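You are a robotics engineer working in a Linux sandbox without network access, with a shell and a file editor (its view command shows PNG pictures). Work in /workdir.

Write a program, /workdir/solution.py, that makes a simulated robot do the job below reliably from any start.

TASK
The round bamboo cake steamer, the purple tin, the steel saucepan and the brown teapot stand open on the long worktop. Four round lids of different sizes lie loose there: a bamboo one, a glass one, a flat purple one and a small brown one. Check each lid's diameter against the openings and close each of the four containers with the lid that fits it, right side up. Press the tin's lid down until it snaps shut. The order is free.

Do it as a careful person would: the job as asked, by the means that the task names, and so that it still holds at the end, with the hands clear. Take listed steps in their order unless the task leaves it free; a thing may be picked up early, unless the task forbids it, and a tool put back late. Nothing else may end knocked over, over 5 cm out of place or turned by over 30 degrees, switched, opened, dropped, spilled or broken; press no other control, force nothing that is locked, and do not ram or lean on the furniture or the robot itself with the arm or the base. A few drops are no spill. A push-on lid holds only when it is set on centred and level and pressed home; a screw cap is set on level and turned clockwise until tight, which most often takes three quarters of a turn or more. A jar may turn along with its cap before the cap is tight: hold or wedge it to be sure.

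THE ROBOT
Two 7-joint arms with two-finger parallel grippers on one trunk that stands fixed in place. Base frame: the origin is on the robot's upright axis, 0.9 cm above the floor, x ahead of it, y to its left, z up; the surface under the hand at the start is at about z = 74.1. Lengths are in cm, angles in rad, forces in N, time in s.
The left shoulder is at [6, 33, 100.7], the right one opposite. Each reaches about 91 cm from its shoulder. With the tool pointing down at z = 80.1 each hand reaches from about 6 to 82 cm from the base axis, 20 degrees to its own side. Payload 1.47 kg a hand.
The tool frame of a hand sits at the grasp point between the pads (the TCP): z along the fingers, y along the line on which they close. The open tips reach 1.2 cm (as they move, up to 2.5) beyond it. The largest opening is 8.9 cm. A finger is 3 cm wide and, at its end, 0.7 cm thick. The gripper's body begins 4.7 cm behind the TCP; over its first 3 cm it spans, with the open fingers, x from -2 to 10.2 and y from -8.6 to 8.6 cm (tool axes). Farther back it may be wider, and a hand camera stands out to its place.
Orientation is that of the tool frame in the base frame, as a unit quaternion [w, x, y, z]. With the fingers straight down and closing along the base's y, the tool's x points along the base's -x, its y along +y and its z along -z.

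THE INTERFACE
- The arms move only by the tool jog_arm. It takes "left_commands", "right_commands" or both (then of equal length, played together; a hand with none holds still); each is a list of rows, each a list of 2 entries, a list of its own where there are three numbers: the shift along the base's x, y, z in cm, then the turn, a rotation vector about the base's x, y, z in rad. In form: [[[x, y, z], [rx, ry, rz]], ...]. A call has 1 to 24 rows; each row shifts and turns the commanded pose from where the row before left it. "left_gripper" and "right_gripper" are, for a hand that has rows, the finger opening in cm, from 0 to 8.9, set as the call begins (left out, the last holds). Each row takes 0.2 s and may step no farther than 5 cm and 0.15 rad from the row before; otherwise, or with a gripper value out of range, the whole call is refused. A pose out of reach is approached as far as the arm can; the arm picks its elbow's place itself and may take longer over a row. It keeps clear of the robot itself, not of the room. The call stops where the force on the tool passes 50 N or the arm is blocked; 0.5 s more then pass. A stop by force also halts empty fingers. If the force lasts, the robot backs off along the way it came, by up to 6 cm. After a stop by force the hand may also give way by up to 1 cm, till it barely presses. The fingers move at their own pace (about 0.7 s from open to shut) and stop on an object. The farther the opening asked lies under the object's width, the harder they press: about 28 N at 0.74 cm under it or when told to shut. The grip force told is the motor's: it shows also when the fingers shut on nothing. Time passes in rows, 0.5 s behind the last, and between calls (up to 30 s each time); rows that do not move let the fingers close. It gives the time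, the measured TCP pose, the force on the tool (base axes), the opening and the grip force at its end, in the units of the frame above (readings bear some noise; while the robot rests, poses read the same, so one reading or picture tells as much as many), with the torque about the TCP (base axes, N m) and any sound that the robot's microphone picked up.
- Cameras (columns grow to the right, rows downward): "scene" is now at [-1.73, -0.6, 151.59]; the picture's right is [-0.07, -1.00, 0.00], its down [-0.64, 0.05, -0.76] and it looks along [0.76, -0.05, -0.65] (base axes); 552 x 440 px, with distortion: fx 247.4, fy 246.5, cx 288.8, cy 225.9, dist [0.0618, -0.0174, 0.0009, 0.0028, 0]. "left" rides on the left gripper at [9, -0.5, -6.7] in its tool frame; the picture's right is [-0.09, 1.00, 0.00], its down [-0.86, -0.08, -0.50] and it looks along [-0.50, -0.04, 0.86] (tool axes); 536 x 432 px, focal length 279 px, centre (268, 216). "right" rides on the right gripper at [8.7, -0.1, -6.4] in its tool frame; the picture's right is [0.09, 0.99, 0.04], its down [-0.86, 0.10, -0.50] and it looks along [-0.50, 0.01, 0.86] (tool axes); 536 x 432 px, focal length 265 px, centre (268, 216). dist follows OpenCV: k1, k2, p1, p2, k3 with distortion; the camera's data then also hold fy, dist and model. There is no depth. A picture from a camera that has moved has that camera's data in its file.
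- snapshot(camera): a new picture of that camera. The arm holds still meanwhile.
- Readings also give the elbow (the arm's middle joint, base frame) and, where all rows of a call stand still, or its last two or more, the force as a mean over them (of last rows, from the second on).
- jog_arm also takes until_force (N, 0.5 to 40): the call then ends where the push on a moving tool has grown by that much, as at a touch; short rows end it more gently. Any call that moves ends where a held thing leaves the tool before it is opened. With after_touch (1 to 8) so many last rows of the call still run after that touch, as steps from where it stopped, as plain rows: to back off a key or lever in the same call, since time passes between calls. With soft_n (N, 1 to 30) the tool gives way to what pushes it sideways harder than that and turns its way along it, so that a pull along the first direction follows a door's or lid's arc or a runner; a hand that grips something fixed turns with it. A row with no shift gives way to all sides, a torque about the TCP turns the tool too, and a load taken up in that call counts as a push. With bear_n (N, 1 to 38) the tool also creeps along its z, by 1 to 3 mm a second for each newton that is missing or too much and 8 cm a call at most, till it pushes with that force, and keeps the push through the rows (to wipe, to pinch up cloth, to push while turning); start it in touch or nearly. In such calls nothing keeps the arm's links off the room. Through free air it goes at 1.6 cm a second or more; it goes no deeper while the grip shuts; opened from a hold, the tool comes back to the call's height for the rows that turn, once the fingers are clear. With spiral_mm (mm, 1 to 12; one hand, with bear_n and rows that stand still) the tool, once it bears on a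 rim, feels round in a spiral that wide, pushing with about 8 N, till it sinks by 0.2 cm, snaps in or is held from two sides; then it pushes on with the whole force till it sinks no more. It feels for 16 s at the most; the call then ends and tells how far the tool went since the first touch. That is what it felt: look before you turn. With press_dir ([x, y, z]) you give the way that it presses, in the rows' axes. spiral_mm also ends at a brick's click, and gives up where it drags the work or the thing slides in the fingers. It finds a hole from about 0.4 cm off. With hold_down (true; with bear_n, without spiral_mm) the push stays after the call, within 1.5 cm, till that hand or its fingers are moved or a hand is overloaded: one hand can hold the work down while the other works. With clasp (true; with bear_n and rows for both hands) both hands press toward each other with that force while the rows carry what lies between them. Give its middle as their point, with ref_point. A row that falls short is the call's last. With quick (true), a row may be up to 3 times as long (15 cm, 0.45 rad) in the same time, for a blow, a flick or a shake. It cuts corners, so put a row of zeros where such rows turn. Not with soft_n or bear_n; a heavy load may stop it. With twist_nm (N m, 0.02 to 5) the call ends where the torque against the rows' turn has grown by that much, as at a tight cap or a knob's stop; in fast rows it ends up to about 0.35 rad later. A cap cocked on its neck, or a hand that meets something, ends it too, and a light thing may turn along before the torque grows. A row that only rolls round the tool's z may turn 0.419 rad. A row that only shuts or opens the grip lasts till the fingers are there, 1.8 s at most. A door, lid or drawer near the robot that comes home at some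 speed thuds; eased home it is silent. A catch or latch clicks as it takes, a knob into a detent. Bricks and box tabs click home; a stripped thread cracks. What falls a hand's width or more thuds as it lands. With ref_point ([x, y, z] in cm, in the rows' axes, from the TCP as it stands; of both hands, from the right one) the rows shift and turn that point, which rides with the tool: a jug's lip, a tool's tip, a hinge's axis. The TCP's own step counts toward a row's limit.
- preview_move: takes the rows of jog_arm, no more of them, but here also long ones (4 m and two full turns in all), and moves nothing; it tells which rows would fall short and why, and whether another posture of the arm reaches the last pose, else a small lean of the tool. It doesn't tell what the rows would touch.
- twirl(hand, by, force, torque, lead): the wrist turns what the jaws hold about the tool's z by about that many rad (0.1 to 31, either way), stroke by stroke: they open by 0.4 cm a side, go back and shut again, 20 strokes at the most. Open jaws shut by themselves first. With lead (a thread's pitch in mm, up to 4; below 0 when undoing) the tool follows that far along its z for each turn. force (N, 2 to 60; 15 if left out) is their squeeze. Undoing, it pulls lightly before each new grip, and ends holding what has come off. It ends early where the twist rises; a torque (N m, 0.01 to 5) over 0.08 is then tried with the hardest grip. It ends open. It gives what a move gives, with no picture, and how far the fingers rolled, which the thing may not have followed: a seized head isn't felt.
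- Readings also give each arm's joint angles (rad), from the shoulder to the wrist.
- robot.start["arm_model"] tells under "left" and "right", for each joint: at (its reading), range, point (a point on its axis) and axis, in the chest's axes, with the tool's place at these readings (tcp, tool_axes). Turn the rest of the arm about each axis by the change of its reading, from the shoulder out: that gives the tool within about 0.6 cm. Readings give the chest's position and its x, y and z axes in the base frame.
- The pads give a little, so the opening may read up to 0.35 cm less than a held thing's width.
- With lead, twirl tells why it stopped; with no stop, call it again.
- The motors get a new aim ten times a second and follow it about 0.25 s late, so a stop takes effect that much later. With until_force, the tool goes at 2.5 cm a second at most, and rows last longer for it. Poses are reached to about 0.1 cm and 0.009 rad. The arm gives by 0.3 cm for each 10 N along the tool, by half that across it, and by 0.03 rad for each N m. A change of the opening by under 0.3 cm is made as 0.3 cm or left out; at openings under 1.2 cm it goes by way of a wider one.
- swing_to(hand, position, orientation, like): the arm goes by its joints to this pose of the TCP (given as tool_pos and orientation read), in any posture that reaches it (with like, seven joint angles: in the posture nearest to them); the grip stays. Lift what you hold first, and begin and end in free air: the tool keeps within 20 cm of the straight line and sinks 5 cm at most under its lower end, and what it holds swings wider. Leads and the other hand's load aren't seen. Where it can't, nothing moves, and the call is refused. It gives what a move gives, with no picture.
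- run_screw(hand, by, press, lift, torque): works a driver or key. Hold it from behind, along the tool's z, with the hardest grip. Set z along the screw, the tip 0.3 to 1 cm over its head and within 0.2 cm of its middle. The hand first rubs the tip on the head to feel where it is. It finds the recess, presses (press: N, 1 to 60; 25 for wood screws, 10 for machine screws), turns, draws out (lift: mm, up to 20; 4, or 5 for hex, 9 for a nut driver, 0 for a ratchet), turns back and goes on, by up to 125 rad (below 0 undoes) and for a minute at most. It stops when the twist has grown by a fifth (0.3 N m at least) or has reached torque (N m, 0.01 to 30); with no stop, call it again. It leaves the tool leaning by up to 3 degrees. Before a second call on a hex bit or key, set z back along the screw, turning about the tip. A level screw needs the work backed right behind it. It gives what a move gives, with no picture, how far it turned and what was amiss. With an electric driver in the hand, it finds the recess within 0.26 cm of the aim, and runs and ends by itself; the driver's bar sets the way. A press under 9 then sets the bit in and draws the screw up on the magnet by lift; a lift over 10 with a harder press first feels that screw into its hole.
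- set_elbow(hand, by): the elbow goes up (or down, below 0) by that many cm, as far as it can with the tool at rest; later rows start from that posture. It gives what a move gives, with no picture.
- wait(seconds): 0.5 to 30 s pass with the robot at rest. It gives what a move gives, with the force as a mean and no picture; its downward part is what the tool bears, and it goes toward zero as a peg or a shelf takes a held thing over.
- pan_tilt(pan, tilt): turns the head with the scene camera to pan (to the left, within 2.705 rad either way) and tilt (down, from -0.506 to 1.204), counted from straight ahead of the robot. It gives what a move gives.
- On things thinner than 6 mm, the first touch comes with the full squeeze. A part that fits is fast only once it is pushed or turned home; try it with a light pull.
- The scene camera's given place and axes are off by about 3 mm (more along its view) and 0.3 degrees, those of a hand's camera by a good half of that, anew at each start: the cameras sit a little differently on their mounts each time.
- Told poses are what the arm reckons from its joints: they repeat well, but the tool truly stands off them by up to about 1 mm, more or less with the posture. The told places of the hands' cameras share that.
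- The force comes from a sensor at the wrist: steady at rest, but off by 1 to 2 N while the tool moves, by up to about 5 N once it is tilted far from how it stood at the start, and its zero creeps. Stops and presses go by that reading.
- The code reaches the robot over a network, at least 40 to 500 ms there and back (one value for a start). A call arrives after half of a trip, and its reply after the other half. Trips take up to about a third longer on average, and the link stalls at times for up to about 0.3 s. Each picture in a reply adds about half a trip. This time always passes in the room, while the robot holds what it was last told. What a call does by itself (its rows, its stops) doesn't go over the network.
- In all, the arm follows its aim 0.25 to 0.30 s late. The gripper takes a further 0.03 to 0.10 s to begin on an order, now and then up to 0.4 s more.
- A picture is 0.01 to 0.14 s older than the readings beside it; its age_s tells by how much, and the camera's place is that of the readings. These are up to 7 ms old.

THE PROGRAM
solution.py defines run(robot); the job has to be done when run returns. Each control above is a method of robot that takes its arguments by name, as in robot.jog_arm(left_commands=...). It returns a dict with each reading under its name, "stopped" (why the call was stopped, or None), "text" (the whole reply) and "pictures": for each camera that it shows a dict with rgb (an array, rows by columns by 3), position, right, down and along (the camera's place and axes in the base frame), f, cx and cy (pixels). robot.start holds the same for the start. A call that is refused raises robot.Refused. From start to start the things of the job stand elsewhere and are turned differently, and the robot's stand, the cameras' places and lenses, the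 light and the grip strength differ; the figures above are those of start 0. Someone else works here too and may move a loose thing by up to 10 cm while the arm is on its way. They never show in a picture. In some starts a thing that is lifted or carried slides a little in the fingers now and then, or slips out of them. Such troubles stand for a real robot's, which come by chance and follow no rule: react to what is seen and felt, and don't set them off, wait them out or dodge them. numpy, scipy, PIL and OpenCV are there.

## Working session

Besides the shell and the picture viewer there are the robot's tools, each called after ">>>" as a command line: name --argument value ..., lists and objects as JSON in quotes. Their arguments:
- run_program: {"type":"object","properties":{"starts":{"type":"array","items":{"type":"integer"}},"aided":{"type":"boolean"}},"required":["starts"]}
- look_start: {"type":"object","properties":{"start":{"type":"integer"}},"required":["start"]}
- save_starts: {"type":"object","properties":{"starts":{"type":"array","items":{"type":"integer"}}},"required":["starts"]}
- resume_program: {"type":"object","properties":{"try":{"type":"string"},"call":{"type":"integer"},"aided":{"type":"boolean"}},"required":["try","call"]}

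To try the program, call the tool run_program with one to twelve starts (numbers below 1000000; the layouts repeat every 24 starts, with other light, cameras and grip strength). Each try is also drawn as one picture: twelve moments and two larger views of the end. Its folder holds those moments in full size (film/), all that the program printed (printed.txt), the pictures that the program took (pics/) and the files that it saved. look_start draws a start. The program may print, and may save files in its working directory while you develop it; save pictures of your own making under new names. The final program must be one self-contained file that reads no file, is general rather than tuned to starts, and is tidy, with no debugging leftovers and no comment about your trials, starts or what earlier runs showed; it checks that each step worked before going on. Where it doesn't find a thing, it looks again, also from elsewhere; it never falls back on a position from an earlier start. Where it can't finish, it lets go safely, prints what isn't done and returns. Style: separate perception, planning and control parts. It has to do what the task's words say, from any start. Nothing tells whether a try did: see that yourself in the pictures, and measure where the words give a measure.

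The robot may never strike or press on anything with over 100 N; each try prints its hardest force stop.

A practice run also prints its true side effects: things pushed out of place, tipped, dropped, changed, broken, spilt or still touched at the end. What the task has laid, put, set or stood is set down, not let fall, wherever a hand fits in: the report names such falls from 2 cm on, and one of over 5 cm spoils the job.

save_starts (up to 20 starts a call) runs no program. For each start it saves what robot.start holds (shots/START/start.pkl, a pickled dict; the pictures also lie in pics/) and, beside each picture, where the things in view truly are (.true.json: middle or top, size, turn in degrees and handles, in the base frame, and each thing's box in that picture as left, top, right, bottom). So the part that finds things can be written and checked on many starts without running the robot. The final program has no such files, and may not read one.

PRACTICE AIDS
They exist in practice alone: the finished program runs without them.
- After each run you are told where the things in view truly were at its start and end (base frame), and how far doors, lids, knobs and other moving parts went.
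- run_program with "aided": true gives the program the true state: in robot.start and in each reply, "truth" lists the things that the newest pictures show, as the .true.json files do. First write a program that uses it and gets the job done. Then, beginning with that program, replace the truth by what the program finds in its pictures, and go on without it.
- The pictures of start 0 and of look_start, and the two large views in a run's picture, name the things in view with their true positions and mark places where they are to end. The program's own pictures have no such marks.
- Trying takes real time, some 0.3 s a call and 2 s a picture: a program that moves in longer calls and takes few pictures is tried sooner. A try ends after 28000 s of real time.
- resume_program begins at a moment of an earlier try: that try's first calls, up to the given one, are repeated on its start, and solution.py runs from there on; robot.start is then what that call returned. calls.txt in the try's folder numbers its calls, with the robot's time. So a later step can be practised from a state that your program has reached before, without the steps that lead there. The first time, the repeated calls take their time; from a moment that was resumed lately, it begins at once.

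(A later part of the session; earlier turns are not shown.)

```bash
cd /workdir && cat src/50_control.py
```

```text
# ------------------------------------------------------------------ control

MAX_ROWS = 24
NO_TURN = [0.0, 0.0, 0.0]
STILL = [[0.0, 0.0, 0.0], NO_TURN]
CREEP = 0.1     # a row's length where a touch is expected
TOUCH = 3.0
SET_DOWN = 4.0
BUMP = 6.0
CLASP_FORCE = 10.0
PRESS_STEP = 0.4
HARDEST_PRESS = 39.0


class FellShort(StepFailed):
    """An arm could not follow its rows."""


class Arms:
    """Moves the hands, takes pictures and keeps the robot's latest readings."""

    def __init__(self, robot):
        self.robot = robot
        self.state = robot.start
        self.model = robot.start["arm_model"]
        self.snap_heard = False

    def pose(self, hand):
        return Pose.from_reading(self.state[hand + "_tool_pos"], self.state[hand + "_orientation"])

    def opening(self, hand):
        return self.state[hand + "_grip_width"]

    def force(self, hand):
        return np.array(self.state[hand + "_force"], float)

    def angles(self, hand):
        return np.array(self.state[hand + "_joint angles"], float)

    def view(self, camera):
        view = View(camera, self.robot.snapshot(camera=camera)["pictures"][camera])
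        for hand in HANDS:
            balls = hand_balls(self.opening(hand))
            view.hide_balls(self.pose(hand).to_base(balls[:, :3]), balls[:, 3])
            view.hide_balls(*arm_balls(hand, self.model[hand], self.angles(hand)))
        return view

    def _call(self, control, **arguments):
        """Make one call. Tell whether an asked-for touch ended it; any other stop is a failure."""
        try:
            self.state = getattr(self.robot, control)(**arguments)
        except self.robot.Refused as refusal:
            raise StepFailed(f"a move was refused: {refusal}") from refusal
        self.snap_heard |= any(sound in str(self.state.get("heard")) for sound in ("snap", "click"))
        stopped = self.state["stopped"]
        if stopped and "as was asked" not in stopped:
            raise StepFailed(stopped)
        if not stopped and "out of reach" in self.state["text"]:
            raise FellShort("a pose was out of reach")
        return bool(stopped)

    def jog(self, rows, opening=None, **options):
        """Play each hand's rows, and tell whether a touch ended them."""
        total = len(next(iter(rows.values())))
        for part in np.array_split(np.arange(total), np.ceil(total / MAX_ROWS)):
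            arguments = {hand + "_commands": [rows[hand][i] for i in part] for hand in rows}
            if opening is not None:
                arguments.update({hand + "_gripper": float(opening) for hand in rows})
            if self._call("jog_arm", **arguments, **options):
                return True
        return False

    def move(self, goals, stride=4.5, swing=0.14, **options):
        """Take each hand along a straight line to its pose, easing in and out."""
        starts = {hand: self.pose(hand) for hand in goals}
        strides = 0.0
        for hand, goal in goals.items():
            start = starts[hand]
            turn = abs(goal.yaw - start.yaw) + np.hypot(goal.tilt - start.tilt, goal.roll - start.roll)
            strides = max(strides, np.linalg.norm(goal.position - start.position) / stride, turn / swing)
        steps = np.array([0.5, *np.ones(max(int(np.ceil(strides)) - 1, 0)), 0.5])
        shares = np.concatenate([[0.0], np.cumsum(steps) / steps.sum()])
        rows = {}
        for hand, goal in goals.items():
            path = [starts[hand].toward(goal, share) for share in shares]
            rows[hand] = [[(b.position - a.position).tolist(),
                           Rotation.from_matrix(b.axes @ a.axes.T).as_rotvec().tolist()]
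                          for a, b in zip(path, path[1:])]
        return self.jog(rows, **options)

    def shift(self, shifts, stride=4.5, **options):
        """Shift each hand without turning it."""
        rows = max(int(np.ceil(max(map(np.linalg.norm, shifts.values())) / stride)), 1)
        return self.jog({hand: [[(shift / rows).tolist(), NO_TURN]] * rows for hand, shift in shifts.items()},
                        **options)

    def settle(self):
        self._call("wait", seconds=0.5)

    def set_opening(self, hand, opening):
        self.jog({hand: [STILL] * 4}, opening)

    def rise(self, hands, z):
        """Lift those of the hands that are under this height straight up to it."""
        goals = {hand: within_reach(hand, self.pose(hand).at_height(z))
                 for hand in hands if self.pose(hand).position[2] < z - 0.5}
        for _ in range(3 if goals else 0):
            with suppress(FellShort):
                self.move(goals, stride=3.0)
                return
        if any(self.pose(hand).position[2] < z - 3.0 for hand in goals):
            raise FellShort("a hand cannot be lifted clear")

    def travel(self, goals, z, opening=None):
        """Take the hands to their poses by way of this height, feeling their way down from it."""
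        self.rise(goals, z)
        high = {hand: within_reach(hand, goal.at_height(max(goal.position[2], z))) for hand, goal in goals.items()}
        try:
            self.move(high, opening=opening)
        except FellShort:
            for hand, pose in high.items():
                self.swing(hand, pose)
        if any(goal.position[2] < z - 0.3 for goal in goals.values()):
            self.descend(goals)

    def descend(self, goals):
        if self.move(goals, stride=1.0, until_force=BUMP):
            raise StepFailed("the hand met something on its way down")

    def swing(self, hand, pose, like=None):
        """In free air, go to the pose in about this posture, or else in the one that has the elbow on top."""
        if like is None:
            ahead = bearing(hand, pose.position)
            like = np.array([-SIDE[hand] * ahead, 0.0, 0.0, 2.0, 0.0, 0.8, SIDE[hand] * (pose.yaw - ahead)])
        self._call("swing_to", hand=hand, position=pose.position.tolist(), like=like.tolist(),
                   orientation=np.roll(Rotation.from_matrix(pose.axes).as_quat(), 1).tolist())

    def unwind_upper_arm(self, hand):
        """Undo the twist that the upper arm gathers over many moves, where that can be done."""
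        if abs(self.angles(hand)[2]) > 0.25:
            with suppress(StepFailed):
                self.swing(hand, self.pose(hand))

    def unwind_forearm(self, hand):
        """Undo the forearm's twist, so that the wrist can bend through straight without spinning round."""
        with suppress(StepFailed):
            for _ in range(3):
                if abs(twist := self.angles(hand)[4]) > 0.15:
                    self.swing(hand, self.pose(hand), self.angles(hand) + [0, 0, 0, 0, -twist, 0, twist])

    def face_worktop(self):
        """Aim the head, and roll both wrists, each the way that its joint allows, till the cameras lead."""
        self._call("pan_tilt", pan=0.0, tilt=0.78)
        turns = {hand: SIDE[hand] * ((np.pi / 2 - SIDE[hand] * self.pose(hand).yaw) % (2 * np.pi) - np.pi / 2)
                 for hand in HANDS}
        rows = max(int(np.ceil(max(map(abs, turns.values())) / 0.145)), 1)
        self.jog({hand: [[STILL[0], [0.0, 0.0, turn / rows]]] * rows for hand, turn in turns.items()})

    def press_till_snap(self, hand):
        """From just above a lid, press harder step by step, giving way sideways, till it snaps.

        Under the hardest push the arm gives by more than a call may end with, so that push goes down and back in one.
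        """
        idle = self.force(hand)
        if not self.shift({hand: -3.0 * UP}, CREEP, until_force=TOUCH):
            raise StepFailed("the finger tips did not meet the lid")
        pressed, push, step = np.zeros(3), np.zeros(3), -PRESS_STEP * UP
        while not self.snap_heard and pressed[2] > -2.7 and push[2] < 28.0:
            self.jog({hand: [[step.tolist(), NO_TURN], STILL, STILL]})
            pressed += step
            push = self.force(hand) - idle
            step = 0.02 * level(push) - PRESS_STEP * UP
        if not self.snap_heard:
            missing = HARDEST_PRESS / np.clip(push[2], HARDEST_PRESS / 2, HARDEST_PRESS) - 1
            stroke = missing * pressed[2] / step[2] * step
            self.jog({hand: [[(share * stroke).tolist(), NO_TURN] for share in (0.4, 0.3, 0.3, 0, 0, 0, -0.5, -0.5)]})
        self.shift({hand: UP - pressed}, 0.5)


class Hold:
    """A lid in the hands: where it is in them, and how it is moved."""

    def __init__(self, arms, grasp, lid):
        self.arms, self.grasp, self.hands = arms, grasp, grasp.hands
        self.origin = lid
        self.lifted = False
        self.note(lid)

    def note(self, lid):
        """Take this as the lid's present place."""
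        self._lid = lid
        self._in_hands = {hand: self.arms.pose(hand).to_tool(lid.centre) for hand in self.hands}

    @property
    def lid(self):
        places = [self.arms.pose(hand).to_base(point) for hand, point in self._in_hands.items()]
        return replace(self._lid, centre=np.mean(places, axis=0)) if self.lifted else self._lid

    def carry_to(self, foot, stride=3.0, turn=0.0, **options):
        """Take the lid to this place, and tell whether a touch ended the move."""
        self.lifted = True
        self.grasp = self.grasp.turned(turn)
        return self._carry(self.lid.standing_at(foot).centre, stride, turn, **options)

    def go_to(self, grasp, lid):
        """Go to a station of a route."""
        self.carry_to(lid.foot, turn=grasp.yaw - self.grasp.yaw)

    def roll(self, angle):
        """Roll the lid sideways about its centre."""
        if angle:
            poses = {hand: self.arms.pose(hand) for hand in self.hands}
            self.arms.move({hand: replace(pose, roll=pose.roll + angle).placing(self._in_hands[hand], self.lid.centre)
                            for hand, pose in poses.items()})


class Pinch(Hold):
    """One hand holds a lid by its knob or loop."""

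    def is_held(self):
        return self.arms.opening(self.hands[0]) > self.lid.kind.handle.width / 2

    def take(self, _on_worktop):
        arms, (hand,), lid = self.arms, self.hands, self.origin
        goals = self.grasp.poses(lid)
        if arms.move(goals, CREEP, until_force=TOUCH):
            if arms.pose(hand).position[2] > goals[hand].position[2] + 1.4:
                raise StepFailed("the fingers came down on the handle")
            arms.shift({hand: 0.1 * UP})
        arms.set_opening(hand, 0.0)
        if abs(arms.opening(hand) - lid.scale * lid.kind.handle.width) > 0.45:
            raise StepFailed("the fingers did not close on the handle")
        self.note(lid)

    def _carry(self, centre, stride, turn, **options):
        (hand,) = self.hands
        pose = self.arms.pose(hand)
        goal = replace(pose, yaw=pose.yaw + turn).placing(self._in_hands[hand], centre)
        return self.arms.move({hand: goal}, stride, swing=0.1, **options)

    def straighten(self):
        """Turn the hand about the lid's centre till the lid is level."""
        (hand,), lid = self.hands, self.lid
        if lid.skew:
            turn = Rotation.from_rotvec(np.cross(level(lid.lean), UP)).as_matrix()
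            pose = Pose.from_axes(lid.centre, turn @ self.arms.pose(hand).axes)
            self.arms.move({hand: pose.placing(self._in_hands[hand], lid.centre)}, swing=0.05)
            self._lid = replace(lid, lean=(0.0, 0.0))

    def let_go(self):
        self.arms.set_opening(self.hands[0], self.lid.kind.opening)


class Clasp(Hold):
    """The tips of both shut hands press a flat lid between them."""

    def _span(self):
        return self.arms.pose("left").position - self.arms.pose("right").position

    def _spread(self, by):
        self.arms.shift({hand: SIDE[hand] * by * heading(self.grasp.yaw + np.pi / 2) for hand in HANDS}, 0.3)

    def _press(self, shift, rows, **options):
        row = [(shift / rows).tolist(), NO_TURN]
        touched = self.arms.jog({hand: [row] * rows for hand in HANDS}, clasp=True, bear_n=CLASP_FORCE,
                                ref_point=(self._span() / 2).tolist(), **options)
        if not self.is_held():
            raise StepFailed("the lid is not between the hands")
        return touched

    def is_held(self):
        return np.linalg.norm(self._span()) > 2 * self.lid.radius + 1.0

    def take(self, on_worktop):
        self.arms.descend(self.grasp.poses(self.origin, 1.4 if on_worktop else 0.7))
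        for hand in HANDS if on_worktop else ():
            if not self.arms.shift({hand: -2.0 * UP}, CREEP, until_force=TOUCH):
                raise StepFailed("the finger tips did not meet the worktop")
            self.arms.shift({hand: 0.25 * UP})
        if abs(self._span()[2]) > 0.6:
            raise StepFailed("a hand came down on the lid")
        self._spread(0.3 - CLASP_GAP)
        self._press(np.zeros(3), 6)
        self.note(self.origin)

    def _carry(self, centre, stride, _turn, **options):
        for _ in range(4):
            with suppress(FellShort):
                rest = centre - self.lid.centre
                return self._press(rest, int(np.linalg.norm(rest) / min(stride, 0.8)) + 1, **options)
        raise FellShort("the arms cannot carry the lid there")

    def straighten(self):
        if self.lid.skew > 0.45:
            raise StepFailed("the lid has tilted between the hands")

    def let_go(self):
        self._spread(1.5)
```

View /workdir/v/end041.png

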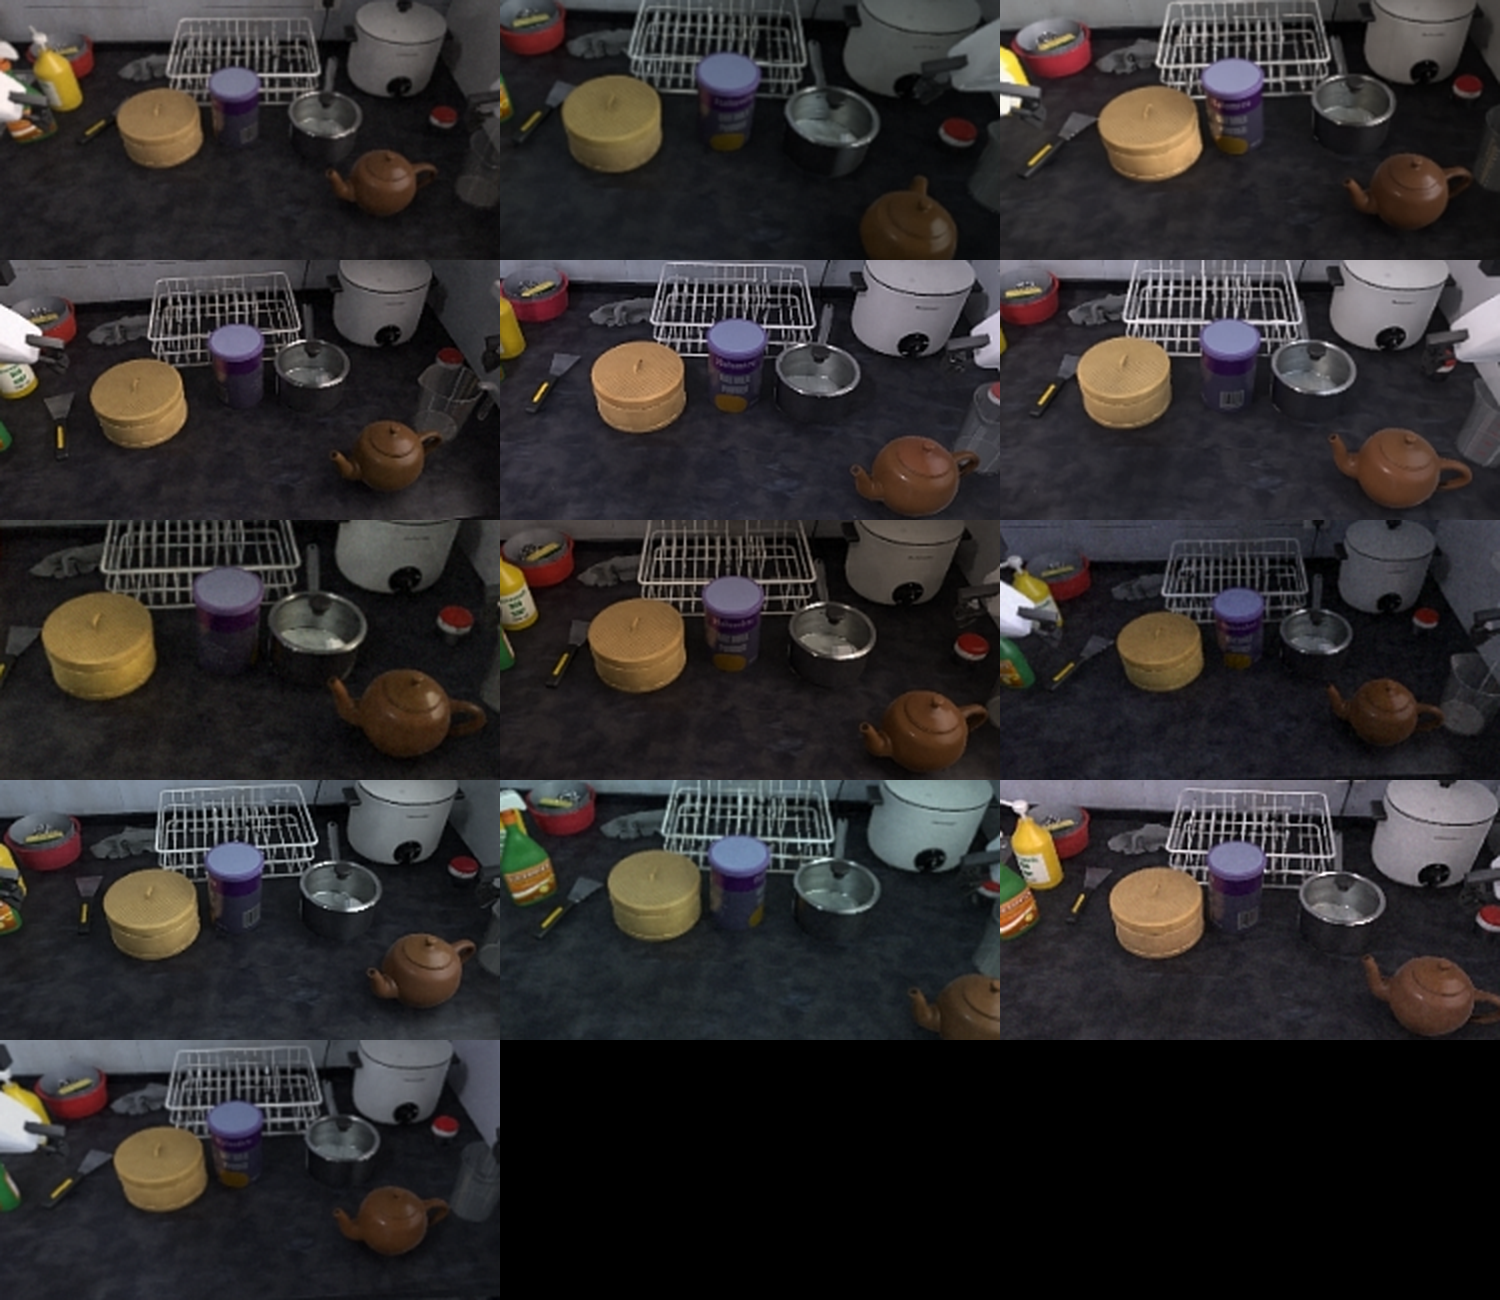

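View /workdir/runs/041_start96002/film.png

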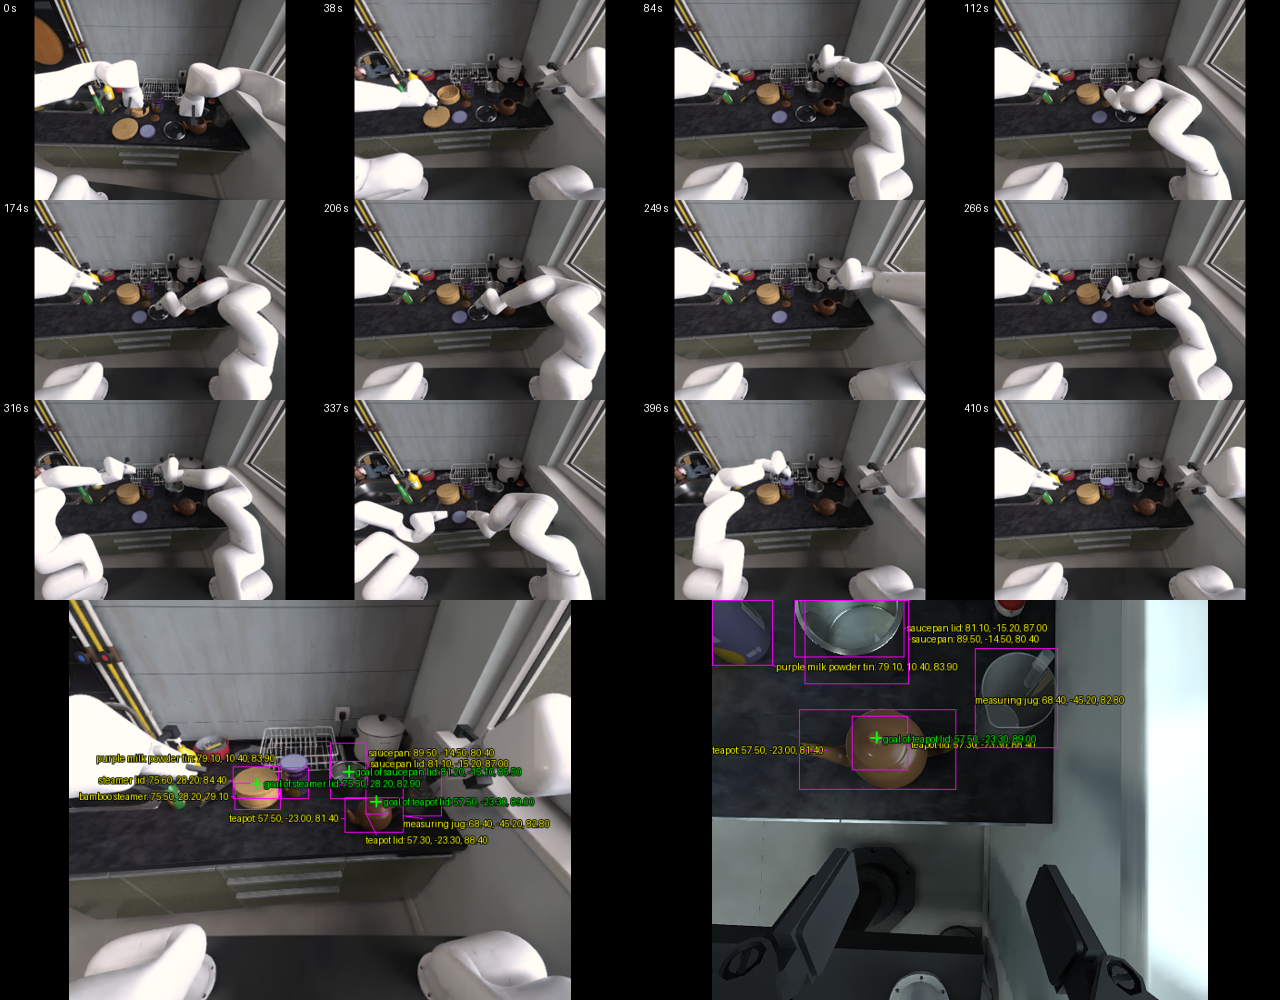

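```bash
cd /workdir && cmp solution.py runs/041_start96011/solution.py && cmp solution.py runs/039_start96012/solution.py && echo same; grep -nE "open\(|truth|pickle|time\.sleep|TODO" solution.py; awk 'length>120' solution.py | wc -l
R="runs/039_* runs/040_* runs/041_*"; for p in "All four containers are closed" "left the tool" "seems to have been moved" "hang properly" "Not done"; do echo "$p: $(for d in $R; do grep -l "$p" $d/printed.txt; done | wc -l)"; done
```

```text
same
0
All four containers are closed: 25
left the tool: 4
seems to have been moved: 11
hang properly: 1
Not done: 0
```

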